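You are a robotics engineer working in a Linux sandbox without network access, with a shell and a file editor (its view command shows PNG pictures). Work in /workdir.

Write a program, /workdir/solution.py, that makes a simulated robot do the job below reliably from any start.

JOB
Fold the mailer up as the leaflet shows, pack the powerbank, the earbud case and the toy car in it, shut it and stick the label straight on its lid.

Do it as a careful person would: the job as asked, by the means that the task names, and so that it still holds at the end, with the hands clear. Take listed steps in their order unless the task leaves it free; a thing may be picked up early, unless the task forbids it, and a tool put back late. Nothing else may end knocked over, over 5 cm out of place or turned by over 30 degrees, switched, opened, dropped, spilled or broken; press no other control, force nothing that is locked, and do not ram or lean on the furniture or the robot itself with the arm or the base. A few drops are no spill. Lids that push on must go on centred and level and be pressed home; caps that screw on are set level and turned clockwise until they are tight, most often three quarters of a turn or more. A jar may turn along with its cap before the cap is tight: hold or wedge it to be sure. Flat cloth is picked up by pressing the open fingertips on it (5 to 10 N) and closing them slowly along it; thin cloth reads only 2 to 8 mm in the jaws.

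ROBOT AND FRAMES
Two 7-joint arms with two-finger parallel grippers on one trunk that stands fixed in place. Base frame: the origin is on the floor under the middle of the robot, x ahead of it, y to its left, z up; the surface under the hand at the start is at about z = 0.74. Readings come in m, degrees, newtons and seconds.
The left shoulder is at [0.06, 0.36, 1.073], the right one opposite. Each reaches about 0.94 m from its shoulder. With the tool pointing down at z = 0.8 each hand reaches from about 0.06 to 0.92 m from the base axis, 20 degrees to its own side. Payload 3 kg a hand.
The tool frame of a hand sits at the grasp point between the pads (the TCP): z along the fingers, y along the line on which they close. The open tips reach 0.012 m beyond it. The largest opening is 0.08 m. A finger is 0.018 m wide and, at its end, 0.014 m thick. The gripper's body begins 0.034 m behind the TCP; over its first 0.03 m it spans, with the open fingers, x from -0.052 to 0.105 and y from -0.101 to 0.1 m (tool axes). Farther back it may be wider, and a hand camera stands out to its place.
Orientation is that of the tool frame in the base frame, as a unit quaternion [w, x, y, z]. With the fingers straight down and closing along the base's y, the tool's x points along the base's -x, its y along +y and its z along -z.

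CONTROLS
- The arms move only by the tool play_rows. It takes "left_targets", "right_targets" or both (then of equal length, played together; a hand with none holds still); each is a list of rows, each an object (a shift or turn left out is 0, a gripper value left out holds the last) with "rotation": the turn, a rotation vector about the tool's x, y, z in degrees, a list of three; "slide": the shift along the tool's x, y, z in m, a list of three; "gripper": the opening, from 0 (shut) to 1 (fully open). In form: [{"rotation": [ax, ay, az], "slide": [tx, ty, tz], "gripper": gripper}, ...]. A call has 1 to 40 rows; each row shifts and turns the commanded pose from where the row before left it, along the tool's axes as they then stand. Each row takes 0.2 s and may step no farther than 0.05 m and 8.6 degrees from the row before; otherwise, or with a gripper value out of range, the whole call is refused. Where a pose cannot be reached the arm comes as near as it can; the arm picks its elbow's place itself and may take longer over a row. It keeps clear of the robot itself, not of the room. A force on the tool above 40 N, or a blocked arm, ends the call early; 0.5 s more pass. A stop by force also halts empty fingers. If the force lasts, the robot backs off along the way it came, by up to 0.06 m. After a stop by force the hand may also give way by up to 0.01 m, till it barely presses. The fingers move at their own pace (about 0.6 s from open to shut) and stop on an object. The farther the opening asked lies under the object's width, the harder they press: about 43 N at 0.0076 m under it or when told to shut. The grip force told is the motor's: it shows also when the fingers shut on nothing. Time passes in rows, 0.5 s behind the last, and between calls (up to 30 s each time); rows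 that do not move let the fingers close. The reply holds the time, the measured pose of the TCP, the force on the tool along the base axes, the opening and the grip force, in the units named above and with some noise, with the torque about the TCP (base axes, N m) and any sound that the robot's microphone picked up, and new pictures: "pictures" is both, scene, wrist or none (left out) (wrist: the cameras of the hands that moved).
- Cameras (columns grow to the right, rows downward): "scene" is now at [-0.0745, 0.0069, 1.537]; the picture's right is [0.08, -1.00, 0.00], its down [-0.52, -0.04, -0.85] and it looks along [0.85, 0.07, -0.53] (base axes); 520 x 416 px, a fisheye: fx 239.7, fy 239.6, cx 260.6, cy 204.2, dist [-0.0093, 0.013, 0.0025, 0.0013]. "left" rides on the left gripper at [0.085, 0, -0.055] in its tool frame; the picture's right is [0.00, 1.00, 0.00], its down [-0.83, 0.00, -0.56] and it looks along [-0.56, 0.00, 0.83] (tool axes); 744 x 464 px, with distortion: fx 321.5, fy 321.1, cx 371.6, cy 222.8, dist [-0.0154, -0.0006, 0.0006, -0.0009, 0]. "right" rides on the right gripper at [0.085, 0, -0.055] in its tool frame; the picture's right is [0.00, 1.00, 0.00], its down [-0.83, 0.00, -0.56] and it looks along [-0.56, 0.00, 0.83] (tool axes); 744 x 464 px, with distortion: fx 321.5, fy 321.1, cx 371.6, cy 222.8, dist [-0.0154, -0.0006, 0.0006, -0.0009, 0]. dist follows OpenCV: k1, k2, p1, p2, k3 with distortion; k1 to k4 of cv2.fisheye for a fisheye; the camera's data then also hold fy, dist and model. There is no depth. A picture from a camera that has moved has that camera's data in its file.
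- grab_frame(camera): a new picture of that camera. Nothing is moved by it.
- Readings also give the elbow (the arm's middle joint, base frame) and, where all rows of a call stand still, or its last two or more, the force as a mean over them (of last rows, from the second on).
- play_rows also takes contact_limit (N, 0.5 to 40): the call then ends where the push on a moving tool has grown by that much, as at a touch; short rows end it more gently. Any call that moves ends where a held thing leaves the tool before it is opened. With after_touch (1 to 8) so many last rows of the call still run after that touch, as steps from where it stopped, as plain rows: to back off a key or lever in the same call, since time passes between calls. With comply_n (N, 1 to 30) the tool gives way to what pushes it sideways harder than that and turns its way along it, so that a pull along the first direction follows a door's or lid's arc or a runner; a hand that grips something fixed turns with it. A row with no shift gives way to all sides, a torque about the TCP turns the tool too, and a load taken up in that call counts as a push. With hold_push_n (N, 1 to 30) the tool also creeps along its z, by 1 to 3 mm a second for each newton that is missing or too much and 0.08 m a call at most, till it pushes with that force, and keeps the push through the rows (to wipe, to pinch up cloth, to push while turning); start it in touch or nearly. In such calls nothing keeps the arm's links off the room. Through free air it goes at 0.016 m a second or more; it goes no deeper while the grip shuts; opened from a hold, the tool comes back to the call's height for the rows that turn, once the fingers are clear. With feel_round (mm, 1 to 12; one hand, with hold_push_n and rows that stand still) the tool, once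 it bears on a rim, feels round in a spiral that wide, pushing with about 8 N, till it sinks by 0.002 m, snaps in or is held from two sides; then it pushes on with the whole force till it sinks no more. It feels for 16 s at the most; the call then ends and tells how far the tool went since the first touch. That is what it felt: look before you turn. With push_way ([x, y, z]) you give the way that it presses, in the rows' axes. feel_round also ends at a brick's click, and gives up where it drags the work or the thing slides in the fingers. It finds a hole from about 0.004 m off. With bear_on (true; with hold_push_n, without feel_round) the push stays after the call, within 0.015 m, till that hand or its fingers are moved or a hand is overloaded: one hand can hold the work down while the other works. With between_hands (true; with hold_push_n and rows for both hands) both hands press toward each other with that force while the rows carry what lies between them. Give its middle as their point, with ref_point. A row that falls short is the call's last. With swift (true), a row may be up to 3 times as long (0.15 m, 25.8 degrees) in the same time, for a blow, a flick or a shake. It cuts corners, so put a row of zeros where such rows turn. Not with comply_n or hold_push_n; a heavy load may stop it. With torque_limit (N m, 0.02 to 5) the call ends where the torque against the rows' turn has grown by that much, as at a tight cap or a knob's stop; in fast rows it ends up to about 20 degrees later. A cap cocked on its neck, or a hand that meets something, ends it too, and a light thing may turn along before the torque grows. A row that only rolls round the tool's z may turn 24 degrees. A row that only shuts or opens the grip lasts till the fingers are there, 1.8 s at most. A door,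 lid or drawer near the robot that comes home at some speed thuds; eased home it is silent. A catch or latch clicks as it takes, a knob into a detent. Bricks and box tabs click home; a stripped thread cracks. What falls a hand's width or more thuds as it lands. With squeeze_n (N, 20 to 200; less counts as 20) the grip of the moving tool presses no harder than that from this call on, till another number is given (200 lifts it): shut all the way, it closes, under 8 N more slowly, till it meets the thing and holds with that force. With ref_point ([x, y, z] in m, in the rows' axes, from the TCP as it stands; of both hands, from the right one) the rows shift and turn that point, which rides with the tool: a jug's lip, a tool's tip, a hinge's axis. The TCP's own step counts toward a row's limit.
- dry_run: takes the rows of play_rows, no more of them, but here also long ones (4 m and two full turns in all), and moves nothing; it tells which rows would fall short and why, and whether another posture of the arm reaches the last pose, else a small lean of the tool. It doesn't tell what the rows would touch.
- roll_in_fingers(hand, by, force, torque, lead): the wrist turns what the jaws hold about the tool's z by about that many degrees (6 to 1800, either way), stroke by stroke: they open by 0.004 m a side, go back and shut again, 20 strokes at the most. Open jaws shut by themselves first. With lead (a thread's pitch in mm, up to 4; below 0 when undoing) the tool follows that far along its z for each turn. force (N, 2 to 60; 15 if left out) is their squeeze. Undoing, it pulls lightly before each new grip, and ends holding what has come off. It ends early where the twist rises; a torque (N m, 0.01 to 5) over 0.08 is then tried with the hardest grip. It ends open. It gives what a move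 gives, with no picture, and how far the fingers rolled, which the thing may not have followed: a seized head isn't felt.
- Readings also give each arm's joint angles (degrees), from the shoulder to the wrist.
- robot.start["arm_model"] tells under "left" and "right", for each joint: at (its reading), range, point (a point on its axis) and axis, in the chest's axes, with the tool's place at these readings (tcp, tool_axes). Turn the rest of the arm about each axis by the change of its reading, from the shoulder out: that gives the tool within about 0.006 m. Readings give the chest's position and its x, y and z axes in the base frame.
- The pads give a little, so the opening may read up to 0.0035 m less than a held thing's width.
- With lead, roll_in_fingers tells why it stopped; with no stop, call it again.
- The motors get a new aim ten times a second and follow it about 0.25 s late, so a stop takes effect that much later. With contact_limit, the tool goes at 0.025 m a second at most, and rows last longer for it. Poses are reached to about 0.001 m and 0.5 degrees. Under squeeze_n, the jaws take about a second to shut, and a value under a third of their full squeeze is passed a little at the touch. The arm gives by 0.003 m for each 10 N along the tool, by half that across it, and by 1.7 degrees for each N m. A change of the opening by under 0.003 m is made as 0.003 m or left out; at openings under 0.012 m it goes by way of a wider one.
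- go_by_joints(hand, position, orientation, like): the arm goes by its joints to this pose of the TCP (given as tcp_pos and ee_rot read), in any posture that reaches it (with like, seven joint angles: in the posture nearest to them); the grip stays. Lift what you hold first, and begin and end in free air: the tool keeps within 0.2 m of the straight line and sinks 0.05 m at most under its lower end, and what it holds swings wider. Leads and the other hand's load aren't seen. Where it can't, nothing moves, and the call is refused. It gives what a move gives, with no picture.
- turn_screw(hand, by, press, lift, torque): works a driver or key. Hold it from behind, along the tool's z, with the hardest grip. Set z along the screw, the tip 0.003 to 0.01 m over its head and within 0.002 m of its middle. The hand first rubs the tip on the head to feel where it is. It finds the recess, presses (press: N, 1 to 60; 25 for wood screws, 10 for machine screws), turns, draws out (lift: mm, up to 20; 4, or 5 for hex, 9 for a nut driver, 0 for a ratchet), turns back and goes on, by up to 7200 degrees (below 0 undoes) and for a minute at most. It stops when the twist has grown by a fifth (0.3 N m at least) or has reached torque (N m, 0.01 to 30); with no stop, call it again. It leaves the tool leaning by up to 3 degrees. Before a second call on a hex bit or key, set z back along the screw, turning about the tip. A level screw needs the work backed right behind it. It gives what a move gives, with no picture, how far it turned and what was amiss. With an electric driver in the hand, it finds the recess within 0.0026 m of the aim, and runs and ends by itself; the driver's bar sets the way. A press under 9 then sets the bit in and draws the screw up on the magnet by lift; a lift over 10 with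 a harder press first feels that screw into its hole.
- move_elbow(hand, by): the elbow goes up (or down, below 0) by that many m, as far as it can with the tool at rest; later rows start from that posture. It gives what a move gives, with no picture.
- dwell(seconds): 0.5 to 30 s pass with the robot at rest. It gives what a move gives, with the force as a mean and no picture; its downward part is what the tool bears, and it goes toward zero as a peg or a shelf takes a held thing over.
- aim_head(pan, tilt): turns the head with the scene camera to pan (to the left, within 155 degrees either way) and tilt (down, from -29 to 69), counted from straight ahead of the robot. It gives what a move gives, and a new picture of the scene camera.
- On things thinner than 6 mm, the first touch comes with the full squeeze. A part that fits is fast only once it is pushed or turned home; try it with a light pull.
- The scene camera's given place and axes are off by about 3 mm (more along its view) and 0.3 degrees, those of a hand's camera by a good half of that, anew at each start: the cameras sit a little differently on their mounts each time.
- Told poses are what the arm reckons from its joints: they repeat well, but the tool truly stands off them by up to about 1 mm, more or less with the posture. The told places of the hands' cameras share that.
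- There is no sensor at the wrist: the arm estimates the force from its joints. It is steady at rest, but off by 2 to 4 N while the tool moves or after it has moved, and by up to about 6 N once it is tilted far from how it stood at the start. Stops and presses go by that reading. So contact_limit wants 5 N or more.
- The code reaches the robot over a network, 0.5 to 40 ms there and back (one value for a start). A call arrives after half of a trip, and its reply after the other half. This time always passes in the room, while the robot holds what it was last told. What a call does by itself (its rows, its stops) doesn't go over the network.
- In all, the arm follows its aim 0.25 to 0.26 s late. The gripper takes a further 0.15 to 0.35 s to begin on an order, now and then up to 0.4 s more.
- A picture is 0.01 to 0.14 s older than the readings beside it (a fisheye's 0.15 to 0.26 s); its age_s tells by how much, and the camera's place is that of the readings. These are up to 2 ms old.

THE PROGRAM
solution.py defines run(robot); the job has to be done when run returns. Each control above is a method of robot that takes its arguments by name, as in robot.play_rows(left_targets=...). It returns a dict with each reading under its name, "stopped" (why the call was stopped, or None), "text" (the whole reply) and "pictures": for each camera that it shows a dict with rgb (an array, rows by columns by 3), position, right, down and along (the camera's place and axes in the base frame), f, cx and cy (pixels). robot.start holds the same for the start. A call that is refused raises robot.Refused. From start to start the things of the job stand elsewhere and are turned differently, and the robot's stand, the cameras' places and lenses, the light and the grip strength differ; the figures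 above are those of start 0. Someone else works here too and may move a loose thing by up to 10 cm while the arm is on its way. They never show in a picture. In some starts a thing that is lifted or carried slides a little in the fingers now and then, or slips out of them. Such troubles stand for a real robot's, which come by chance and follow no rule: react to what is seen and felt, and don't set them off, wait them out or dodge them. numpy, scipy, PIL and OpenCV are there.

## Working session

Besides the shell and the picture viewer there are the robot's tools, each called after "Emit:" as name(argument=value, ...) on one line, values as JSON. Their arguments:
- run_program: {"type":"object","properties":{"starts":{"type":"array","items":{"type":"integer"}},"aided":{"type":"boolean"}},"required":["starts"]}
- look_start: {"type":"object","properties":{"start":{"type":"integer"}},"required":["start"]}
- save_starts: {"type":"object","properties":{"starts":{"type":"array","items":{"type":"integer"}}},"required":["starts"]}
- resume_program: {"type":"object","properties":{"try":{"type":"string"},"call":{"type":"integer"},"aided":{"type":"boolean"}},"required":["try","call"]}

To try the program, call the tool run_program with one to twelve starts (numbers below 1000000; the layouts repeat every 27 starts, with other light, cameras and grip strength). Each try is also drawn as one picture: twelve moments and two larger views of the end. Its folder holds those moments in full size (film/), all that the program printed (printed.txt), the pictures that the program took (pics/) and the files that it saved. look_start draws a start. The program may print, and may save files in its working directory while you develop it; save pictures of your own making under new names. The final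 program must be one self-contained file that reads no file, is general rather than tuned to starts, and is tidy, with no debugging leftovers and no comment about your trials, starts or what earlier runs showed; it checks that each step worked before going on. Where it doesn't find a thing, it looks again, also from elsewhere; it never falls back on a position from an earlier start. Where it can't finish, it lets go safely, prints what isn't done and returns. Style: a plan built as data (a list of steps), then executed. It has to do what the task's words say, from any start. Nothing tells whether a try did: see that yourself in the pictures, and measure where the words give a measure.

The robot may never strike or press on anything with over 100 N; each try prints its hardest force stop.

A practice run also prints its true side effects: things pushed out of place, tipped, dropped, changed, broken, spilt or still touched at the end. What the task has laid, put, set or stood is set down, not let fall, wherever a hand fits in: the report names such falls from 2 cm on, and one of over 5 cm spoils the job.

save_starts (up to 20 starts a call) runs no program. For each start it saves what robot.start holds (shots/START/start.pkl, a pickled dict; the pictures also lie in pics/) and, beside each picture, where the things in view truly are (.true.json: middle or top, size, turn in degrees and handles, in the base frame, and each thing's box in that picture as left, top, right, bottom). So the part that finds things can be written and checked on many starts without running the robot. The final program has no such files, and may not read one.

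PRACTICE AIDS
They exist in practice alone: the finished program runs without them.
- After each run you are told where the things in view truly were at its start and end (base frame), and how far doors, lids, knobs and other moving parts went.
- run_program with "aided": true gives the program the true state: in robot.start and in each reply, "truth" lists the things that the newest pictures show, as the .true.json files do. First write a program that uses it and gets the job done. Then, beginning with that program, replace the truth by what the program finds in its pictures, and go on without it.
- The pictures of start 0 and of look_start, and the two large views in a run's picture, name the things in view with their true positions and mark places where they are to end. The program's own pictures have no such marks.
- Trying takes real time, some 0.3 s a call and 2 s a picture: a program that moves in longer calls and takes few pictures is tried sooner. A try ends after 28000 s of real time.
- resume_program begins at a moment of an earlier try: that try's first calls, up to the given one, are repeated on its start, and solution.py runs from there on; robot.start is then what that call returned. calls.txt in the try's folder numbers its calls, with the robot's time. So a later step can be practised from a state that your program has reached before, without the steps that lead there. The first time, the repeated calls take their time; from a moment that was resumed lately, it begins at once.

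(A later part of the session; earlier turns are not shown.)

Emit:
run_program(starts=[26,22,19,0,1,8], aided=true)

```text
start 26: the program ran to its end; ended at 665 s after 302 calls; force stops 2, the hardest at 48 N; side effects: none; picture: runs/056_start26/film.png
truly, at the start (base frame, m): mailer middle [0.612, 0.125, 0.741], turned -34.0 degrees; powerbank middle [0.374, 0.275, 0.75], turned 65.0 degrees; mailer inside top [0.614, 0.128, 0.743], turned -34.0 degrees; earbud case middle [0.441, 0.397, 0.751], turned 175.0 degrees; toy car middle [0.596, 0.441, 0.752], turned 82.0 degrees; label middle [0.537, -0.22, 0.815], turned -111.0 degrees; mailer right front ear middle [0.668, -0.019, 0.741], turned to -0.0 degrees (shut 90.0, open 0.0); mailer front wall middle [0.562, 0.05, 0.741], turned to 0.0 degrees (shut 90.0, open 0.0); mailer right outer wall middle [0.725, 0.05, 0.741], turned to -0.0 degrees (shut 90.0, open 0.0); mailer right wall top middle [0.754, 0.031, 0.741], turned to 0.0 degrees (shut 90.0, open 0.0); mailer right inner wall middle [0.782, 0.012, 0.741], turned to 0.0 degrees (shut 90.0, open 0.0); mailer right back ear middle [0.767, 0.129, 0.741], turned to 0.0 degrees (shut 90.0, open 0.0); mailer left front ear middle [0.458, 0.12, 0.741], turned to -0.0 degrees (shut 90.0, open 0.0); label feeder middle [0.575, -0.234, 0.777], turned -111.0 degrees; mailer back wall middle [0.662, 0.2, 0.741], turned to -0.0 degrees (shut 90.0, open 0.0); mailer left outer wall middle [0.5, 0.199, 0.741], turned to -0.0 degrees (shut 90.0, open 0.0)
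truly, at the end (base frame, m): mailer middle [0.508, 0.271, 0.741], turned -90.0 degrees; powerbank middle [0.392, 0.615, 0.75], turned 0.0 degrees; mailer inside top [0.512, 0.271, 0.743], turned -90.0 degrees; earbud case middle [0.495, 0.615, 0.751], turned 180.0 degrees; toy car middle [0.661, 0.551, 0.752], turned 1.0 degrees; label middle [0.537, -0.22, 0.815], turned -111.0 degrees; mailer left lid wing middle [0.614, 0.386, 0.853], turned to 0.4 degrees (shut 90.0, open 0.0); mailer right inner wall middle [0.508, 0.137, 0.814], turned to 22.5 degrees (shut 90.0, open 0.0); mailer left front ear middle [0.462, 0.38, 0.778], turned to 68.7 degrees (shut 90.0, open 0.0); mailer right lid wing middle [0.615, 0.156, 0.853], turned to 0.0 degrees (shut 90.0, open 0.0); mailer right wall top middle [0.508, 0.12, 0.785], turned to 60.5 degrees (shut 90.0, open 0.0); mailer left back ear middle [0.556, 0.38, 0.779], turned to 68.8 degrees (shut 90.0, open 0.0); mailer tuck flap middle [0.648, 0.271, 0.931], turned to 0.9 degrees (shut 90.0, open 0.0); mailer left inner wall middle [0.507, 0.475, 0.742], turned to 0.2 degrees (shut 90.0, open 0.0); mailer left wall top middle [0.507, 0.441, 0.742], turned to 0.1 degrees (shut 90.0, open 0.0); mailer left outer wall middle [0.507, 0.406, 0.742], turned to 0.4 degrees (shut 90.0, open 0.0)
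truly, parts that move: mailer right front ear turns from 90 (shut) to 0 (open) degrees: -0 at the start, -2.7 to 172 on the way, 87.8 at the end; mailer front wall turns from 90 (shut) to 0 (open) degrees: 0 at the start, 0 to 137.6 on the way, 84.6 at the end; mailer right outer wall turns from 90 (shut) to 0 (open) degrees: -0 at the start, -0 to 90.6 on the way, 24.9 at the end; mailer right wall top turns from 90 (shut) to 0 (open) degrees: 0 at the start, -0.2 to 97 on the way, 60.5 at the end; mailer right inner wall turns from 90 (shut) to 0 (open) degrees: 0 at the start, 0 to 112.6 on the way, 22.5 at the end; mailer right back ear turns from 90 (shut) to 0 (open) degrees: 0 at the start, -3.9 to 170.4 on the way, 85.2 at the end; mailer left front ear turns from 90 (shut) to 0 (open) degrees: -0 at the start, -2.7 to 172 on the way, 68.7 at the end; mailer back wall turns from 90 (shut) to 0 (open) degrees: -0 at the start, -0 to 91.3 on the way, 77.8 at the end
Gave up (stopped in row 18 (right hand): the force on the tool passed its limit at 45 N (the readings are from after the stop); the commanded pose is now the measured one). Not done: roll the right wall over; press the right tabs home; roll the left wall over; press the left tabs home; pack the powerbank; pack the earbud case; pack the toy car; crease the tuck flap; crease the right wing; crease the left wing; tuck the wings in; shut the lid; peel the label off; lay the label on the lid; press the label on; check the label

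start 22: the program ran to its end; ended at 704 s after 340 calls; force stops 0; side effects: none; picture: runs/056_start22/film.png
truly, at the start (base frame, m): mailer middle [0.574, -0.141, 0.741], turned -164.0 degrees; powerbank middle [0.397, 0.311, 0.75], turned -108.0 degrees; mailer inside top [0.575, -0.145, 0.743], turned -164.0 degrees; earbud case middle [0.495, 0.086, 0.751], turned 82.0 degrees; toy car middle [0.715, 0.08, 0.752], turned -25.0 degrees; label middle [0.428, -0.459, 0.815], turned -127.0 degrees; mailer left front ear middle [0.672, -0.022, 0.741], turned to -0.0 degrees (shut 90.0, open 0.0); mailer right lid wing middle [0.511, -0.346, 0.741], turned to 0.0 degrees (shut 90.0, open 0.0); mailer right back ear middle [0.476, -0.261, 0.741], turned to 0.0 degrees (shut 90.0, open 0.0); mailer front wall middle [0.55, -0.054, 0.741], turned to 0.0 degrees (shut 90.0, open 0.0); label feeder middle [0.46, -0.483, 0.777], turned -127.0 degrees; mailer right outer wall middle [0.444, -0.177, 0.741], turned to -0.0 degrees (shut 90.0, open 0.0); mailer right wall top middle [0.411, -0.187, 0.741], turned to 0.0 degrees (shut 90.0, open 0.0); mailer lid middle [0.622, -0.314, 0.741], turned to -0.0 degrees (shut 90.0, open 0.0); mailer back wall middle [0.598, -0.229, 0.741], turned to -0.0 degrees (shut 90.0, open 0.0); mailer right inner wall middle [0.378, -0.196, 0.741], turned to 0.0 degrees (shut 90.0, open 0.0)
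truly, at the end (base frame, m): mailer middle [0.519, 0.021, 0.741], turned -90.0 degrees; powerbank middle [0.393, 0.424, 0.75], turned 180.0 degrees; mailer inside top [0.523, 0.021, 0.743], turned -90.0 degrees; earbud case middle [0.649, 0.372, 0.751], turned 1.0 degrees; toy car middle [0.794, 0.289, 0.752], turned 0.0 degrees; label middle [0.428, -0.459, 0.815], turned -127.0 degrees; mailer left lid wing middle [0.583, 0.137, 0.862], turned to 0.2 degrees (shut 90.0, open 0.0); mailer right lid wing middle [0.584, -0.094, 0.862], turned to 0.1 degrees (shut 90.0, open 0.0); mailer right wall top middle [0.519, -0.079, 0.805], turned to 80.4 degrees (shut 90.0, open 0.0); mailer left wall top middle [0.518, 0.122, 0.806], turned to 69.9 degrees (shut 90.0, open 0.0); mailer tuck flap middle [0.587, 0.022, 0.947], turned to 1.0 degrees (shut 90.0, open 0.0); mailer right outer wall middle [0.52, -0.082, 0.773], turned to 89.6 degrees (shut 90.0, open 0.0); mailer right front ear middle [0.485, -0.079, 0.773], turned to 89.5 degrees (shut 90.0, open 0.0); mailer left outer wall middle [0.518, 0.125, 0.773], turned to 89.8 degrees (shut 90.0, open 0.0); mailer left front ear middle [0.484, 0.121, 0.773], turned to 89.5 degrees (shut 90.0, open 0.0); mailer left inner wall middle [0.518, 0.117, 0.776], turned to 107.9 degrees (shut 90.0, open 0.0)
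truly, parts that move: mailer left front ear turns from 90 (shut) to 0 (open) degrees: -0 at the start, -1.9 to 172 on the way, 89.5 at the end; mailer right lid wing turns from 90 (shut) to 0 (open) degrees: 0 at the start, 0 to 0.1 on the way, 0.1 at the end; mailer right back ear turns from 90 (shut) to 0 (open) degrees: 0 at the start, -3.7 to 170.9 on the way, 89.5 at the end; mailer front wall turns from 90 (shut) to 0 (open) degrees: 0 at the start, 0 to 136.6 on the way, 87.4 at the end; mailer right outer wall turns from 90 (shut) to 0 (open) degrees: -0 at the start, -0.7 to 90.6 on the way, 89.6 at the end; mailer right wall top turns from 90 (shut) to 0 (open) degrees: 0 at the start, -0.2 to 92.7 on the way, 80.4 at the end; mailer lid turns from 90 (shut) to 0 (open) degrees: -0 at the start, -0.5 to 12.6 on the way, -0.4 at the end; mailer back wall turns from 90 (shut) to 0 (open) degrees: -0 at the start, -0 to 90.8 on the way, 87.4 at the end
Gave up (the tabs have not clicked into their slots). Not done: press the left tabs home; pack the powerbank; pack the earbud case; pack the toy car; crease the tuck flap; crease the right wing; crease the left wing; tuck the wings in; shut the lid; peel the label off; lay the label on the lid; press the label on; check the label

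start 19: the program ran to its end; ended at 602 s after 288 calls; force stops 0; side effects: none; picture: runs/056_start19/film.png
truly, at the start (base frame, m): mailer middle [0.572, -0.004, 0.741], turned -86.0 degrees; powerbank middle [0.679, 0.257, 0.75], turned 172.0 degrees; mailer inside top [0.576, -0.003, 0.743], turned -86.0 degrees; earbud case middle [0.557, 0.29, 0.751], turned 6.0 degrees; toy car middle [0.818, 0.319, 0.752], turned -8.0 degrees; label middle [0.737, -0.409, 0.815], turned -51.0 degrees; mailer right front ear middle [0.491, -0.136, 0.741], turned to -0.0 degrees (shut 90.0, open 0.0); mailer right outer wall middle [0.581, -0.138, 0.741], turned to -0.0 degrees (shut 90.0, open 0.0); mailer right wall top middle [0.583, -0.173, 0.741], turned to 0.0 degrees (shut 90.0, open 0.0); mailer right inner wall middle [0.586, -0.207, 0.741], turned to 0.0 degrees (shut 90.0, open 0.0); mailer front wall middle [0.482, -0.01, 0.741], turned to -0.0 degrees (shut 90.0, open 0.0); mailer left inner wall middle [0.558, 0.2, 0.741], turned to 0.0 degrees (shut 90.0, open 0.0); mailer left wall top middle [0.56, 0.166, 0.741], turned to 0.0 degrees (shut 90.0, open 0.0); mailer right back ear middle [0.669, -0.123, 0.741], turned to 0.0 degrees (shut 90.0, open 0.0); mailer left outer wall middle [0.562, 0.131, 0.741], turned to -0.0 degrees (shut 90.0, open 0.0); mailer left back ear middle [0.652, 0.128, 0.741], turned to 0.0 degrees (shut 90.0, open 0.0)
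truly, at the end (base frame, m): mailer middle [0.537, 0.019, 0.741], turned -90.0 degrees; powerbank middle [0.72, 0.339, 0.75], turned 180.0 degrees; mailer inside top [0.541, 0.019, 0.743], turned -90.0 degrees; earbud case middle [0.608, 0.403, 0.751], turned 0.0 degrees; toy car middle [0.818, 0.319, 0.752], turned -8.0 degrees; label middle [0.737, -0.409, 0.815], turned -51.0 degrees; mailer left lid wing middle [0.601, 0.134, 0.862], turned to 0.5 degrees (shut 90.0, open 0.0); mailer right lid wing middle [0.602, -0.096, 0.863], turned to 0.0 degrees (shut 90.0, open 0.0); mailer left wall top middle [0.536, 0.119, 0.806], turned to 69.8 degrees (shut 90.0, open 0.0); mailer right wall top middle [0.537, -0.082, 0.805], turned to 80.5 degrees (shut 90.0, open 0.0); mailer tuck flap middle [0.605, 0.019, 0.947], turned to 1.1 degrees (shut 90.0, open 0.0); mailer right outer wall middle [0.538, -0.085, 0.773], turned to 89.6 degrees (shut 90.0, open 0.0); mailer left outer wall middle [0.536, 0.122, 0.773], turned to 89.8 degrees (shut 90.0, open 0.0); mailer right front ear middle [0.503, -0.082, 0.773], turned to 89.5 degrees (shut 90.0, open 0.0); mailer left front ear middle [0.502, 0.119, 0.773], turned to 89.5 degrees (shut 90.0, open 0.0); mailer left inner wall middle [0.536, 0.115, 0.776], turned to 108.2 degrees (shut 90.0, open 0.0)
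truly, parts that move: mailer right front ear turns from 90 (shut) to 0 (open) degrees: -0 at the start, -2.5 to 172 on the way, 89.5 at the end; mailer right outer wall turns from 90 (shut) to 0 (open) degrees: -0 at the start, -0 to 90.6 on the way, 89.6 at the end; mailer right wall top turns from 90 (shut) to 0 (open) degrees: 0 at the start, -0.2 to 90.1 on the way, 80.5 at the end; mailer right inner wall turns from 90 (shut) to 0 (open) degrees: 0 at the start, 0 to 109.2 on the way, 98.8 at the end; mailer front wall turns from 90 (shut) to 0 (open) degrees: -0 at the start, -0.7 to 137.2 on the way, 87.4 at the end; mailer left inner wall turns from 90 (shut) to 0 (open) degrees: 0 at the start, 0 to 109.3 on the way, 108.2 at the end; mailer left wall top turns from 90 (shut) to 0 (open) degrees: 0 at the start, -0.2 to 98.6 on the way, 69.8 at the end; mailer right back ear turns from 90 (shut) to 0 (open) degrees: 0 at the start, -4 to 172 on the way, 89.5 at the end
Gave up (the tabs have not clicked into their slots). Not done: press the left tabs home; pack the powerbank; pack the earbud case; pack the toy car; crease the tuck flap; crease the right wing; crease the left wing; tuck the wings in; shut the lid; peel the label off; lay the label on the lid; press the label on; check the label

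start 0: the program ran to its end; ended at 571 s after 265 calls; force stops 2, the hardest at 48 N; side effects: none; picture: runs/056_start0/film.png
truly, at the start (base frame, m): mailer middle [0.527, 0.054, 0.741], turned -97.0 degrees; powerbank middle [0.527, 0.433, 0.75], turned -22.0 degrees; mailer inside top [0.531, 0.054, 0.743], turned -97.0 degrees; earbud case middle [0.737, 0.475, 0.751], turned -149.0 degrees; toy car middle [0.771, 0.349, 0.752], turned 1.0 degrees; label middle [0.581, -0.261, 0.815], turned -106.0 degrees; mailer right outer wall middle [0.511, -0.08, 0.741], turned to -0.0 degrees (shut 90.0, open 0.0); mailer right back ear middle [0.601, -0.081, 0.741], turned to 0.0 degrees (shut 90.0, open 0.0); mailer right wall top middle [0.507, -0.114, 0.741], turned to 0.0 degrees (shut 90.0, open 0.0); mailer back wall middle [0.617, 0.044, 0.741], turned to -0.0 degrees (shut 90.0, open 0.0); mailer right inner wall middle [0.503, -0.149, 0.741], turned to 0.0 degrees (shut 90.0, open 0.0); mailer right front ear middle [0.424, -0.061, 0.741], turned to -0.0 degrees (shut 90.0, open 0.0); mailer front wall middle [0.437, 0.065, 0.741], turned to 0.0 degrees (shut 90.0, open 0.0); mailer right lid wing middle [0.692, -0.081, 0.741], turned to 0.0 degrees (shut 90.0, open 0.0); mailer lid middle [0.705, 0.033, 0.741], turned to -0.0 degrees (shut 90.0, open 0.0); label feeder middle [0.619, -0.271, 0.777], turned -106.0 degrees
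truly, at the end (base frame, m): mailer middle [0.512, 0.192, 0.741], turned -91.0 degrees; powerbank middle [0.561, 0.52, 0.75], turned 0.0 degrees; mailer inside top [0.516, 0.192, 0.743], turned -91.0 degrees; earbud case middle [0.737, 0.475, 0.751], turned -149.0 degrees; toy car middle [0.791, 0.396, 0.752], turned 0.0 degrees; label middle [0.581, -0.261, 0.815], turned -106.0 degrees; mailer left lid wing middle [0.621, 0.307, 0.852], turned to 0.2 degrees (shut 90.0, open 0.0); mailer right inner wall middle [0.511, 0.062, 0.813], turned to 32.3 degrees (shut 90.0, open 0.0); mailer left front ear middle [0.468, 0.302, 0.778], turned to 68.5 degrees (shut 90.0, open 0.0); mailer right wall top middle [0.51, 0.042, 0.786], turned to 57.7 degrees (shut 90.0, open 0.0); mailer right lid wing middle [0.619, 0.076, 0.852], turned to 0.1 degrees (shut 90.0, open 0.0); mailer left back ear middle [0.562, 0.301, 0.779], turned to 68.7 degrees (shut 90.0, open 0.0); mailer left inner wall middle [0.514, 0.397, 0.742], turned to 0.2 degrees (shut 90.0, open 0.0); mailer left wall top middle [0.513, 0.362, 0.742], turned to 0.1 degrees (shut 90.0, open 0.0); mailer tuck flap middle [0.655, 0.191, 0.929], turned to 1.1 degrees (shut 90.0, open 0.0); mailer left outer wall middle [0.513, 0.327, 0.742], turned to 0.4 degrees (shut 90.0, open 0.0)
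truly, parts that move: mailer right outer wall turns from 90 (shut) to 0 (open) degrees: -0 at the start, -0 to 90.5 on the way, 29.3 at the end; mailer right back ear turns from 90 (shut) to 0 (open) degrees: 0 at the start, -3.7 to 172 on the way, 87.5 at the end; mailer right wall top turns from 90 (shut) to 0 (open) degrees: 0 at the start, -0.2 to 93.6 on the way, 57.7 at the end; mailer back wall turns from 90 (shut) to 0 (open) degrees: -0 at the start, -0 to 91.2 on the way, 76.4 at the end; mailer right inner wall turns from 90 (shut) to 0 (open) degrees: 0 at the start, 0 to 113.1 on the way, 32.3 at the end; mailer right front ear turns from 90 (shut) to 0 (open) degrees: -0 at the start, -2.7 to 172 on the way, 88.6 at the end; mailer front wall turns from 90 (shut) to 0 (open) degrees: 0 at the start, -0.2 to 137.5 on the way, 85.3 at the end; mailer right lid wing turns from 90 (shut) to 0 (open) degrees: 0 at the start, 0 to 0.1 on the way, 0.1 at the end
Gave up (stopped in row 13 (right hand): the force on the tool passed its limit at 48 N (the readings are from after the stop); the commanded pose is now the measured one). Not done: roll the right wall over; press the right tabs home; roll the left wall over; press the left tabs home; pack the powerbank; pack the earbud case; pack the toy car; crease the tuck flap; crease the right wing; crease the left wing; tuck the wings in; shut the lid; peel the label off; lay the label on the lid; press the label on; check the label

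start 1: the program ran to its end; ended at 552 s after 266 calls; force stops 0; side effects: none; picture: runs/056_start1/film.png
truly, at the start (base frame, m): mailer middle [0.504, 0.02, 0.741], turned -100.0 degrees; powerbank middle [0.705, 0.308, 0.75], turned 150.0 degrees; mailer inside top [0.508, 0.019, 0.743], turned -100.0 degrees; earbud case middle [0.401, 0.384, 0.751], turned 15.0 degrees; toy car middle [0.436, 0.502, 0.752], turned -36.0 degrees; label middle [0.468, -0.353, 0.815], turned -94.0 degrees; mailer right outer wall middle [0.481, -0.113, 0.741], turned to -0.0 degrees (shut 90.0, open 0.0); mailer right wall top middle [0.475, -0.148, 0.741], turned to 0.0 degrees (shut 90.0, open 0.0); mailer right front ear middle [0.395, -0.089, 0.741], turned to -0.0 degrees (shut 90.0, open 0.0); mailer right back ear middle [0.571, -0.12, 0.741], turned to 0.0 degrees (shut 90.0, open 0.0); mailer left front ear middle [0.438, 0.159, 0.741], turned to -0.0 degrees (shut 90.0, open 0.0); mailer left inner wall middle [0.539, 0.221, 0.741], turned to 0.0 degrees (shut 90.0, open 0.0); mailer front wall middle [0.415, 0.035, 0.741], turned to 0.0 degrees (shut 90.0, open 0.0); mailer right inner wall middle [0.469, -0.181, 0.741], turned to 0.0 degrees (shut 90.0, open 0.0); mailer back wall middle [0.594, 0.004, 0.741], turned to -0.0 degrees (shut 90.0, open 0.0); mailer left wall top middle [0.533, 0.187, 0.741], turned to 0.0 degrees (shut 90.0, open 0.0)
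truly, at the end (base frame, m): mailer middle [0.517, 0.107, 0.741], turned -90.0 degrees; powerbank middle [0.747, 0.404, 0.75], turned 179.0 degrees; mailer inside top [0.521, 0.107, 0.743], turned -90.0 degrees; earbud case middle [0.53, 0.512, 0.751], turned 0.0 degrees; toy car middle [0.436, 0.502, 0.752], turned -36.0 degrees; label middle [0.468, -0.353, 0.815], turned -94.0 degrees; mailer right inner wall middle [0.518, -0.014, 0.805], turned to 63.4 degrees (shut 90.0, open 0.0); mailer right wall top middle [0.518, -0.042, 0.788], turned to 47.4 degrees (shut 90.0, open 0.0); mailer left lid wing middle [0.626, 0.223, 0.851], turned to 0.4 degrees (shut 90.0, open 0.0); mailer right lid wing middle [0.628, -0.007, 0.851], turned to 0.0 degrees (shut 90.0, open 0.0); mailer right front ear middle [0.474, 0.006, 0.778], turned to 89.1 degrees (shut 90.0, open 0.0); mailer left front ear middle [0.472, 0.207, 0.778], turned to 88.5 degrees (shut 90.0, open 0.0); mailer right outer wall middle [0.518, -0.019, 0.763], turned to 43.2 degrees (shut 90.0, open 0.0); mailer right back ear middle [0.565, 0.006, 0.78], turned to 87.0 degrees (shut 90.0, open 0.0); mailer left back ear middle [0.564, 0.208, 0.78], turned to 87.6 degrees (shut 90.0, open 0.0); mailer left inner wall middle [0.515, 0.311, 0.742], turned to 0.1 degrees (shut 90.0, open 0.0)
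truly, parts that move: mailer right outer wall turns from 90 (shut) to 0 (open) degrees: -0 at the start, -0 to 90.6 on the way, 43.2 at the end; mailer right wall top turns from 90 (shut) to 0 (open) degrees: 0 at the start, -0.2 to 91.3 on the way, 47.4 at the end; mailer right front ear turns from 90 (shut) to 0 (open) degrees: -0 at the start, -2.7 to 172 on the way, 89.1 at the end; mailer right back ear turns from 90 (shut) to 0 (open) degrees: 0 at the start, -3.8 to 171.1 on the way, 87 at the end; mailer left front ear turns from 90 (shut) to 0 (open) degrees: -0 at the start, -2.8 to 172 on the way, 88.5 at the end; mailer left inner wall turns from 90 (shut) to 0 (open) degrees: 0 at the start, 0 to 0.2 on the way, 0.1 at the end; mailer front wall turns from 90 (shut) to 0 (open) degrees: 0 at the start, -0.1 to 137.7 on the way, 71.4 at the end; mailer right inner wall turns from 90 (shut) to 0 (open) degrees: 0 at the start, 0 to 109.3 on the way, 63.4 at the end
Gave up (the tabs have not clicked into their slots). Not done: press the right tabs home; roll the left wall over; press the left tabs home; pack the powerbank; pack the earbud case; pack the toy car; crease the tuck flap; crease the right wing; crease the left wing; tuck the wings in; shut the lid; peel the label off; lay the label on the lid; press the label on; check the label

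start 8: the program ran to its end; ended at 636 s after 297 calls; force stops 2, the hardest at 51 N; side effects: none; picture: runs/056_start8/film.png
truly, at the start (base frame, m): mailer middle [0.499, -0.023, 0.741], turned 45.0 degrees; powerbank middle [0.471, 0.338, 0.75], turned -29.0 degrees; mailer inside top [0.496, -0.02, 0.743], turned 45.0 degrees; earbud case middle [0.431, 0.415, 0.751], turned -174.0 degrees; toy car middle [0.652, 0.292, 0.752], turned -107.0 degrees; label middle [0.56, -0.4, 0.815], turned -96.0 degrees; mailer right lid wing middle [0.455, 0.186, 0.741], turned to 0.0 degrees (shut 90.0, open 0.0); mailer tuck flap middle [0.314, 0.166, 0.741], turned to -0.0 degrees (shut 90.0, open 0.0); mailer front wall middle [0.563, -0.087, 0.741], turned to 0.0 degrees (shut 90.0, open 0.0); mailer right front ear middle [0.652, 0.002, 0.741], turned to -0.0 degrees (shut 90.0, open 0.0); mailer right back ear middle [0.527, 0.129, 0.741], turned to 0.0 degrees (shut 90.0, open 0.0); mailer lid middle [0.373, 0.105, 0.741], turned to -0.0 degrees (shut 90.0, open 0.0); mailer left front ear middle [0.472, -0.175, 0.741], turned to -0.0 degrees (shut 90.0, open 0.0); mailer back wall middle [0.436, 0.042, 0.741], turned to -0.0 degrees (shut 90.0, open 0.0); mailer right outer wall middle [0.595, 0.072, 0.741], turned to -0.0 degrees (shut 90.0, open 0.0); mailer right wall top middle [0.62, 0.096, 0.741], turned to 0.0 degrees (shut 90.0, open 0.0)
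truly, at the end (base frame, m): mailer middle [0.514, 0.082, 0.741], turned -92.0 degrees; powerbank middle [0.529, 0.423, 0.75], turned 0.0 degrees; mailer inside top [0.518, 0.082, 0.743], turned -92.0 degrees; earbud case middle [0.431, 0.415, 0.751], turned -174.0 degrees; toy car middle [0.691, 0.347, 0.752], turned 179.0 degrees; label middle [0.56, -0.4, 0.815], turned -96.0 degrees; mailer left lid wing middle [0.624, 0.195, 0.853], turned to 0.5 degrees (shut 90.0, open 0.0); mailer right inner wall middle [0.51, -0.053, 0.817], turned to 13.0 degrees (shut 90.0, open 0.0); mailer right lid wing middle [0.618, -0.036, 0.852], turned to 0.1 degrees (shut 90.0, open 0.0); mailer left front ear middle [0.471, 0.194, 0.778], turned to 66.9 degrees (shut 90.0, open 0.0); mailer right wall top middle [0.51, -0.068, 0.786], turned to 63.9 degrees (shut 90.0, open 0.0); mailer left back ear middle [0.565, 0.191, 0.779], turned to 68.0 degrees (shut 90.0, open 0.0); mailer tuck flap middle [0.655, 0.078, 0.93], turned to 1.0 degrees (shut 90.0, open 0.0); mailer left inner wall middle [0.519, 0.286, 0.742], turned to 0.2 degrees (shut 90.0, open 0.0); mailer left wall top middle [0.518, 0.252, 0.742], turned to 0.1 degrees (shut 90.0, open 0.0); mailer left outer wall middle [0.517, 0.217, 0.742], turned to 0.4 degrees (shut 90.0, open 0.0)
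truly, parts that move: mailer right lid wing turns from 90 (shut) to 0 (open) degrees: 0 at the start, 0 to 0.1 on the way, 0.1 at the end; mailer tuck flap turns from 90 (shut) to 0 (open) degrees: -0 at the start, -0 to 1 on the way, 1 at the end; mailer front wall turns from 90 (shut) to 0 (open) degrees: 0 at the start, 0 to 138.3 on the way, 85.1 at the end; mailer right front ear turns from 90 (shut) to 0 (open) degrees: -0 at the start, -3.1 to 172 on the way, 89 at the end; mailer right back ear turns from 90 (shut) to 0 (open) degrees: 0 at the start, -3.9 to 172 on the way, 87.3 at the end; mailer lid turns from 90 (shut) to 0 (open) degrees: -0 at the start, -0.5 to 13.2 on the way, -0.5 at the end; mailer left front ear turns from 90 (shut) to 0 (open) degrees: -0 at the start, -3.1 to 172 on the way, 66.9 at the end; mailer back wall turns from 90 (shut) to 0 (open) degrees: -0 at the start, -0 to 91.7 on the way, 77 at the end
Gave up (stopped in row 14 (right hand): the force on the tool passed its limit at 49 N (the readings are from after the stop); the commanded pose is now the measured one). Not done: roll the right wall over; press the right tabs home; roll the left wall over; press the left tabs home; pack the powerbank; pack the earbud case; pack the toy car; crease the tuck flap; crease the right wing; crease the left wing; tuck the wings in; shut the lid; peel the label off; lay the label on the lid; press the label on; check the label
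```

```bash
cd /workdir && ./sum
```

```text
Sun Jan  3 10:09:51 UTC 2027
## 056_start0 | roll the right wall over call 184 t373 | err [ 0.9 -0.4] [1.2 1.  0.4] q 0.74 Gave up (stopped in row 13 (right hand): the force on the tool passed its limit at 48 N (t
  [roll the right wall ov] TROUBLE call 212 the right outer wall stands at 51 degrees [('check', 1605)] r [215.3 -26.4 261.7] l [217.4 -28.9 262.2]
  [roll the right wall ov] ! 234 ['row 15 (right hand): passed its limit at 48 N ]
  [roll the right wall ov] TROUBLE call 235 row 15 (right hand): passed its limit at 48 N (the readings are from after th [('lock_first_side', 1291), ('roll_over', 1241), ('follow', 260)] r [86.5  1.3 72. ] l [102.3   0.7  72.4]
  [roll the right wall ov] ! 258 ['row 13 (right hand): passed its limit at 48 N ]
  [roll the right wall ov] TROUBLE call 259 row 13 (right hand): passed its limit at 48 N (the readings are from after th [('lock_first_side', 1291), ('roll_over', 1241), ('follow', 260)] r [89.2  1.1 69.5] l [103.2   2.9  72.3]
## 056_start1 | press the right tabs home call 215 t453 | err [-0.5  0.1] [1.  0.7 0.5] q 0.65 Gave up (the tabs have not clicked into their slots). Not done: press the right tabs home;
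  [press the right tabs h] TROUBLE call 227 the tabs have not clicked into their slots [('press_tabs_home', 1260)] r [100.6 -10.1 148.3] l [216.1 -24.6 261.7]
  [press the right tabs h] TROUBLE call 244 the tabs have not clicked into their slots [('press_tabs_home', 1260)] r [ 99.8 -10.4 147.8] l [215.2 -23.  261.9]
  [press the right tabs h] TROUBLE call 261 the tabs have not clicked into their slots [('press_tabs_home', 1260)] r [ 99.3 -10.4 148. ] l [216.5 -23.2 261.8]
## 056_start19 | press the left tabs home call 237 t504 | err [-0.1  0.2] [0.8 0.8 0.5] q 0.67 Gave up (the tabs have not clicked into their slots). Not done: press the left tabs home;
  [press the left tabs ho] TROUBLE call 249 the tabs have not clicked into their slots [('press_tabs_home', 1260)] r [217.4 -24.9 262. ] l [100.3 -10.5 148.4]
  [press the left tabs ho] TROUBLE call 266 the tabs have not clicked into their slots [('press_tabs_home', 1260)] r [217.5 -26.6 261.8] l [100.4 -10.5 148.1]
  [press the left tabs ho] TROUBLE call 283 the tabs have not clicked into their slots [('press_tabs_home', 1260)] r [217.3 -26.6 262.3] l [100.1 -10.1 148.3]
## 056_start22 | press the left tabs home call 288 t605 | err [-0.8  0.4] [2.  0.9 0.4] q 0.77 Gave up (the tabs have not clicked into their slots). Not done: press the left tabs home;
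  [clear the work area ca] ! 23 ['row 8 (left hand): the held thing left the tool]
  [roll the right wall ov] ! 250 ['row 15 (right hand): the held thing left the tool]
  [press the left tabs ho] TROUBLE call 300 the tabs have not clicked into their slots [('press_tabs_home', 1260)] r [216.1 -25.  261.9] l [ 99.3  -9.8 145.8]
  [press the left tabs ho] TROUBLE call 317 the tabs have not clicked into their slots [('press_tabs_home', 1260)] r [217.8 -26.  261.8] l [ 99.   -9.9 145.1]
  [press the left tabs ho] TROUBLE call 334 the tabs have not clicked into their slots [('press_tabs_home', 1260)] r [216.3 -26.2 261.6] l [ 98.2 -10.  145.1]
## 056_start26 | roll the right wall over call 220 t459 | err [ 0.3 -0.6] [0.9 1.4 0.5] q 0.75 Gave up (stopped in row 18 (right hand): the force on the tool passed its limit at 45 N (t
  [make room behind the b] ! 107 ['right hand out of reach, approached as far as the arm can: row 1 (row 1: the arm would meet the other arm; short by 0.025 m and 0.0 degrees)']
  [make room behind the b] TROUBLE call 107 a pose is out of reach [('check', 1602), ('look', 847), ('step_back', 838)] r [-31.2 -70.8 126.2] l [126.    4.8 202.3]
  [make room behind the b] ! 108 ['right hand out of reach, approached as far as the arm can: row 1 (row 1: the arm would meet the other arm; short by 0.005 m and 0.0 degrees)']
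  [make room beside the b] ! 159 ['right hand out of reach, approached as far as the arm can: row 2 (row 2: the arm would meet the other arm; short by 0.016 m and 0.0 degrees)']
  [make room beside the b] TROUBLE call 159 a pose is out of reach [('<lambda>', 1575), ('slide_box', 1060), ('leave_front_wall', 1049)] r [-30.1 -72.1 108.6] l [128.5 -54.3 201.9]
  [make room beside the b] ! 160 ['right hand out of reach, approached as far as the arm can: row 1 (row 1: the arm would meet the other arm; short by 0.005 m and 0.0 degrees)']
  [roll the right wall ov] TROUBLE call 248 the right outer wall stands at 51 degrees [('check', 1605)] r [216.3 -28.  261.7] l [217.  -24.7 261.4]
  [roll the right wall ov] ! 271 ['row 16 (right hand): passed its limit at 48 N ]
  [roll the right wall ov] TROUBLE call 272 row 16 (right hand): passed its limit at 48 N (the readings are from after th [('lock_first_side', 1291), ('roll_over', 1241), ('follow', 260)] r [86.8  2.2 71.4] l [103.4   2.   73.2]
  [roll the right wall ov] ! 295 ['row 18 (right hand): passed its limit at 45 N ]
  [roll the right wall ov] TROUBLE call 296 row 18 (right hand): passed its limit at 45 N (the readings are from after th [('lock_first_side', 1291), ('roll_over', 1241), ('follow', 260)] r [88.1  0.5 68.7] l [105.5   2.6  72.5]
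## 056_start8 | roll the right wall over call 216 t437 | err [ 0.1 -0.2] [0.5 0.8 0.6] q 0.78 Gave up (stopped in row 14 (right hand): the force on the tool passed its limit at 49 N (t
  [roll the right wall ov] TROUBLE call 244 the right outer wall stands at 120 degrees [('check', 1605)] r [216.3 -26.4 261.3] l [217.2 -24.5 260.9]
  [roll the right wall ov] ! 266 ['row 15 (right hand): passed its limit at 51 N ]
  [roll the right wall ov] TROUBLE call 267 row 15 (right hand): passed its limit at 51 N (the readings are from after th [('lock_first_side', 1291), ('roll_over', 1241), ('follow', 260)] r [88.2  1.4 71.3] l [101.9   2.3  72.6]
  [roll the right wall ov] ! 289 ['row 14 (right hand): passed its limit at 49 N ]
  [roll the right wall ov] TROUBLE call 290 row 14 (right hand): passed its limit at 49 N (the readings are from after th [('lock_first_side', 1291), ('roll_over', 1241), ('follow', 260)] r [90.9  1.1 68.5] l [103.1   2.8  72.5]
```

```bash
cd /workdir && wc -l src/*.py && cat src/a_geometry.py src/b_motion.py
```

```text
  135 src/a_geometry.py
  153 src/b_motion.py
  241 src/c_vision.py
  157 src/d_mailer.py
   87 src/d_room.py
  107 src/e_job.py
  133 src/e_prepare.py
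  292 src/f_fold.py
   23 src/g_pack.py
  110 src/h_shut.py
  111 src/i_label.py
   84 src/j_plan.py
 1633 total
"""Fold a card mailer, pack three things in it, shut it and stick a label on its lid.

Lengths are in mm and angles in degrees. Most moves are given in the mailer's frame: its origin lies on
the table under the middle of the base, u runs to the right, v toward the lid and w up. They are written
for the right hand and mirrored for the left one. PLAN, at the end of the file, lists the steps.
"""
import re
from collections import namedtuple
from contextlib import suppress
from functools import cached_property, partial
from itertools import product

import cv2
import numpy as np
from scipy.ndimage import binary_propagation, map_coordinates
from scipy.optimize import least_squares
from scipy.spatial.transform import Rotation

# ------------------------------------------------------------------------------------------ geometry

X, Y, Z = np.eye(3)
RIGHT, LEFT = 1, -1
BACK, FRONT = 1, -1
SIDE = {RIGHT: 'right', LEFT: 'left'}
END = {BACK: 'back', FRONT: 'front'}
TABLE = 740       # height of the table top
CARD = 2.8        # thickness of the card
MID = CARD / 2    # the creases turn about the middle of the card
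TIP = 12          # reach of the fingertips beyond the TCP
FINGER = 14       # thickness of a fingertip
OPEN = 80         # widest opening of the jaws
GIVE = 0.32       # what the arm gives along the tool for each newton


def sind(angle):
    return np.sin(np.radians(angle))


def cosd(angle):
    return np.cos(np.radians(angle))


def wrap(angle, period=360):
    return (angle + period / 2) % period - period / 2


def ramp(x, x0, x1, y0, y1):
    return float(np.interp(x, [x0, x1], [y0, y1]))


def sweep(start, end, step):
    """Evenly spaced values from start to end, at most step apart."""
    return np.linspace(start, end, int(np.ceil(abs(end - start) / step)) + 1)


def unit(vectors):
    return vectors / (np.linalg.norm(vectors, axis=-1, keepdims=True) + 1e-9)


def facing(vectors, ways):
    """The vectors, each reversed if it points against its way."""
    return vectors * np.sign((vectors * ways).sum(-1, keepdims=True))


def rot(axis, angle):
    return cv2.Rodrigues(np.radians(angle) * np.asarray(axis, float))[0]


class Pose:
    """A place p and axes R; for a tool also the opening of the jaws (None leaves it as it is)."""

    def __init__(self, p, R=np.eye(3), gap=None):
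        self.p, self.R, self.gap = np.array(p, float), R, gap

    def __mul__(self, inner):
        return Pose(self.outer(inner.p), self.R @ inner.R, inner.gap)

    def outer(self, points):
        """Points given in these axes, in the frame that the pose itself is given in."""
        return self.p + np.asarray(points, float) @ self.R.T

    def inner(self, points):
        return (np.asarray(points, float) - self.p) @ self.R

    def inverse(self):
        return Pose(-self.p @ self.R, self.R.T)

    def moved(self, shift):
        return Pose(self.p + shift, self.R, self.gap)

    def turned(self, pivot, axis, angle):
        turn = rot(axis, angle)
        return Pose(pivot + turn @ (self.p - pivot), turn @ self.R, self.gap)

    def opened(self, gap):
        return Pose(self.p, self.R, gap)

    def on_side(self, side):
        """The pose as it is for the right hand, or its mirror image for the left."""
        return Pose(self.p * (side, 1, 1), np.diag([side, 1, 1]) @ self.R @ np.diag([1, side, 1]), self.gap)

    def toward(self, goal, pace, turn=8):
        """Poses on the straight way to goal, at most pace mm and turn degrees apart."""
        twist = Rotation.from_matrix(self.R.T @ goal.R).as_rotvec(degrees=True)
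        count = max(1, int(np.ceil(max(np.linalg.norm(goal.p - self.p) / pace, np.linalg.norm(twist) / turn))))
        return [Pose(self.p + (goal.p - self.p) * k / count, self.R @ rot(twist, k / count), goal.gap)
                for k in range(1, count + 1)]

    @property
    def yaw(self):
        return np.degrees(np.arctan2(self.R[1, 0], self.R[0, 0]))


def on_table(x, y, yaw=-90):
    """A frame on the table top; at the usual yaw its u runs to the robot's right and its v away from it."""
    return Pose((x, y, TABLE), rot(Z, yaw))


def tool(point, yaw=0, lean=0, pitch=0, at=(0, 0, TIP), gap=None):
    """The pose that puts the tool's own point `at` on `point`.

    At yaw 0 the fingers point down and close along u with the camera in front; at 90 the camera is on the
    outer side. lean tips the top of the hand outward and pitch tips it away from the robot.
    """
    R = rot(X, -pitch) @ rot(Y, lean) @ rot(Z, yaw) @ np.array([[0., -1, 0], [-1, 0, 0], [0, 0, -1]])
    return Pose(point - R @ at, R, gap)


def pushing(point, way, yaw, lean, pitch, gap, finger=0):
    """The pose that puts the foremost corner along `way` of one fingertip (or of the shut pair) on `point`."""
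    corner = np.clip(4 * way @ tool(point, yaw, lean, pitch).R, -1, 1)
    middle, half = (finger * (gap + FINGER) / 2, FINGER / 2) if finger else (0, FINGER)
    return tool(point, yaw, lean, pitch, (9 * corner[0], middle + half * corner[1], TIP), gap)


# -------------------------------------------------------------------------------------------- motion

class Trouble(Exception):
    """Something did not go as planned."""


class Arms:
    """Turns poses in the base frame into the robot's calls and keeps the latest readings."""

    def __init__(self, robot):
        self.robot, self.reply = robot, robot.start
        self.aim, self.clicks = {}, 0
        self.aim_where_they_are()

    def measured(self, name):
        w, x, y, z = self.reply[name + '_ee_rot']
        return Pose(1000 * np.array(self.reply[name + '_tcp_pos']), Rotation.from_quat([x, y, z, w]).as_matrix())

    def aim_where_they_are(self):
        self.aim = {name: self.measured(name) for name in SIDE.values()}

    def rows(self, name, poses):
        rows = []
        for before, pose in zip([self.aim[name]] + poses, poses):
            step = before.inverse() * pose
            rows.append({'slide': (step.p / 1000).tolist(),
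                         'rotation': Rotation.from_matrix(step.R).as_rotvec(degrees=True).tolist()})
            if pose.gap is not None:
                rows[-1]['gripper'] = float(np.clip(pose.gap / OPEN, 0, 1))
        return rows

    def send(self, control, **arguments):
        try:
            self.reply = control(**arguments)
        except self.robot.Refused as refusal:
            raise Trouble(str(refusal)) from refusal
        self.clicks += self.reply['text'].count('click')

    def play(self, paths, **options):
        """Play one pose a row for each named hand. Tells whether a touch that was asked for ended the move."""
        interruptions = 0
        while any(paths.values()):
            part = {name: poses[:40] for name, poses in paths.items()}
            rows = {name + '_targets': self.rows(name, poses) for name, poses in part.items()}
            self.send(self.robot.play_rows, **rows, **options)
            stopped = self.reply['stopped']
            if not stopped and 'out of reach' not in self.reply['text']:
                self.aim.update({name: poses[-1].opened(None) for name, poses in part.items()})
                paths = {name: poses[40:] for name, poses in paths.items()}
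                continue
            aims, interruptions = self.aim, interruptions + 1
            self.aim_where_they_are()
            if stopped and 'as much as was asked' in stopped:
                return True
            # Card that snaps off a finger is reported like a knock or a lost load, and does no harm.
            if not stopped or interruptions > (4 if 'left the tool' in stopped else 'passed its limit' in stopped):
                raise Trouble(stopped or 'a pose is out of reach')
            played = int(re.search(r'row (\d+)', stopped).group(1)) - 1
            paths = {name: poses[played:] for name, poses in paths.items()}
            self.take_up_again({name: paths.get(name, [aim])[0] for name, aim in aims.items()}, paths, stopped)
        return False

    def take_up_again(self, aims, moving, stopped):
        """After a stop, ease first the holding hand and then the moving one back to where they were meant to be."""
        for name in sorted(aims, key=lambda name: name in moving):
            distance = np.linalg.norm(aims[name].p - self.aim[name].p)
            if distance > 14 and 'passed its limit' in stopped:
                raise Trouble(stopped)
            rows = self.rows(name, self.aim[name].toward(aims[name], max(1.2, distance / 20)))
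            self.send(self.robot.play_rows, **{name + '_targets': rows})
            self.aim[name] = aims[name].opened(None)
            if self.reply['stopped']:
                self.aim_where_they_are()
                raise Trouble(self.reply['stopped'])

    def swing(self, name, pose, posture):
        """Go to the pose by the joints, in the posture nearest to the given one."""
        x, y, z, w = Rotation.from_matrix(pose.R).as_quat().tolist()
        self.send(self.robot.go_by_joints, hand=name, position=(pose.p / 1000).tolist(), orientation=[w, x, y, z],
                  like=[float(angle) for angle in posture])
        self.aim[name] = pose.opened(None)
        if self.reply['stopped']:
            self.aim_where_they_are()
            raise Trouble(self.reply['stopped'])


class Hand:
    """One hand working in a frame; its poses are mirrored if it is the left one."""

    def __init__(self, arms, side, frame):
        self.arms, self.side, self.frame, self.name = arms, side, frame, SIDE[side]

    def in_base(self, pose):
        return self.frame * pose.on_side(self.side)

    @property
    def aim(self):
        return (self.frame.inverse() * self.arms.aim[self.name]).on_side(self.side)

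    @property
    def measured(self):
        return (self.frame.inverse() * self.arms.measured(self.name)).on_side(self.side)

    @property
    def width(self):
        return 1000 * self.arms.reply[self.name + '_width']

    @property
    def twist(self):
        """How far the upper arm or the forearm is wound away from its easy posture."""
        joints = self.arms.reply[self.name + '_joint angles']
        return max(abs(joints[2]), abs(joints[4]) - 35)

    def path(self, poses, pace):
        rows = [self.aim]
        for pose in poses:
            rows += rows[-1].toward(pose, pace)
        return [self.in_base(pose) for pose in rows[1:]]

    def go(self, *poses, pace=40, **options):
        """Move through the poses at no more than pace mm a row."""
        return self.arms.play({self.name: self.path(poses, pace)}, **options)

    def follow(self, pose_at, values, pace=40):
        self.go(*map(pose_at, values), pace=pace)

    def can_reach(self, poses):
        rows = self.arms.rows(self.name, self.path(poses, 20))
        return 'every row is in reach' in self.arms.robot.dry_run(**{self.name + '_targets': rows})['text']

    def swing(self, pose, posture):
        self.arms.swing(self.name, self.in_base(pose), posture)

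    def rise(self, height, pace=20):
        self.go(self.aim.moved(height * Z), pace=pace)

    def grip(self, gap):
        self.go(self.aim.opened(gap))

    def pinch(self, thinnest=0.8, thickest=6):
        """Shut the jaws and make sure that they have met something of the right thickness."""
        self.grip(0)
        if not thinnest <= self.width <= thickest:
            raise Trouble(f'the {self.name} jaws closed to {self.width:.1f} mm')


def together(hands, routes, pace=40):
    """Move both hands at once, each through its own poses; the one that is done first waits."""
    paths = {hand.name: hand.path(route, pace) for hand, route in zip(hands, routes)}
    count = max(map(len, paths.values()))
    hands[0].arms.play({name: path + path[-1:] * (count - len(path)) for name, path in paths.items()})
```

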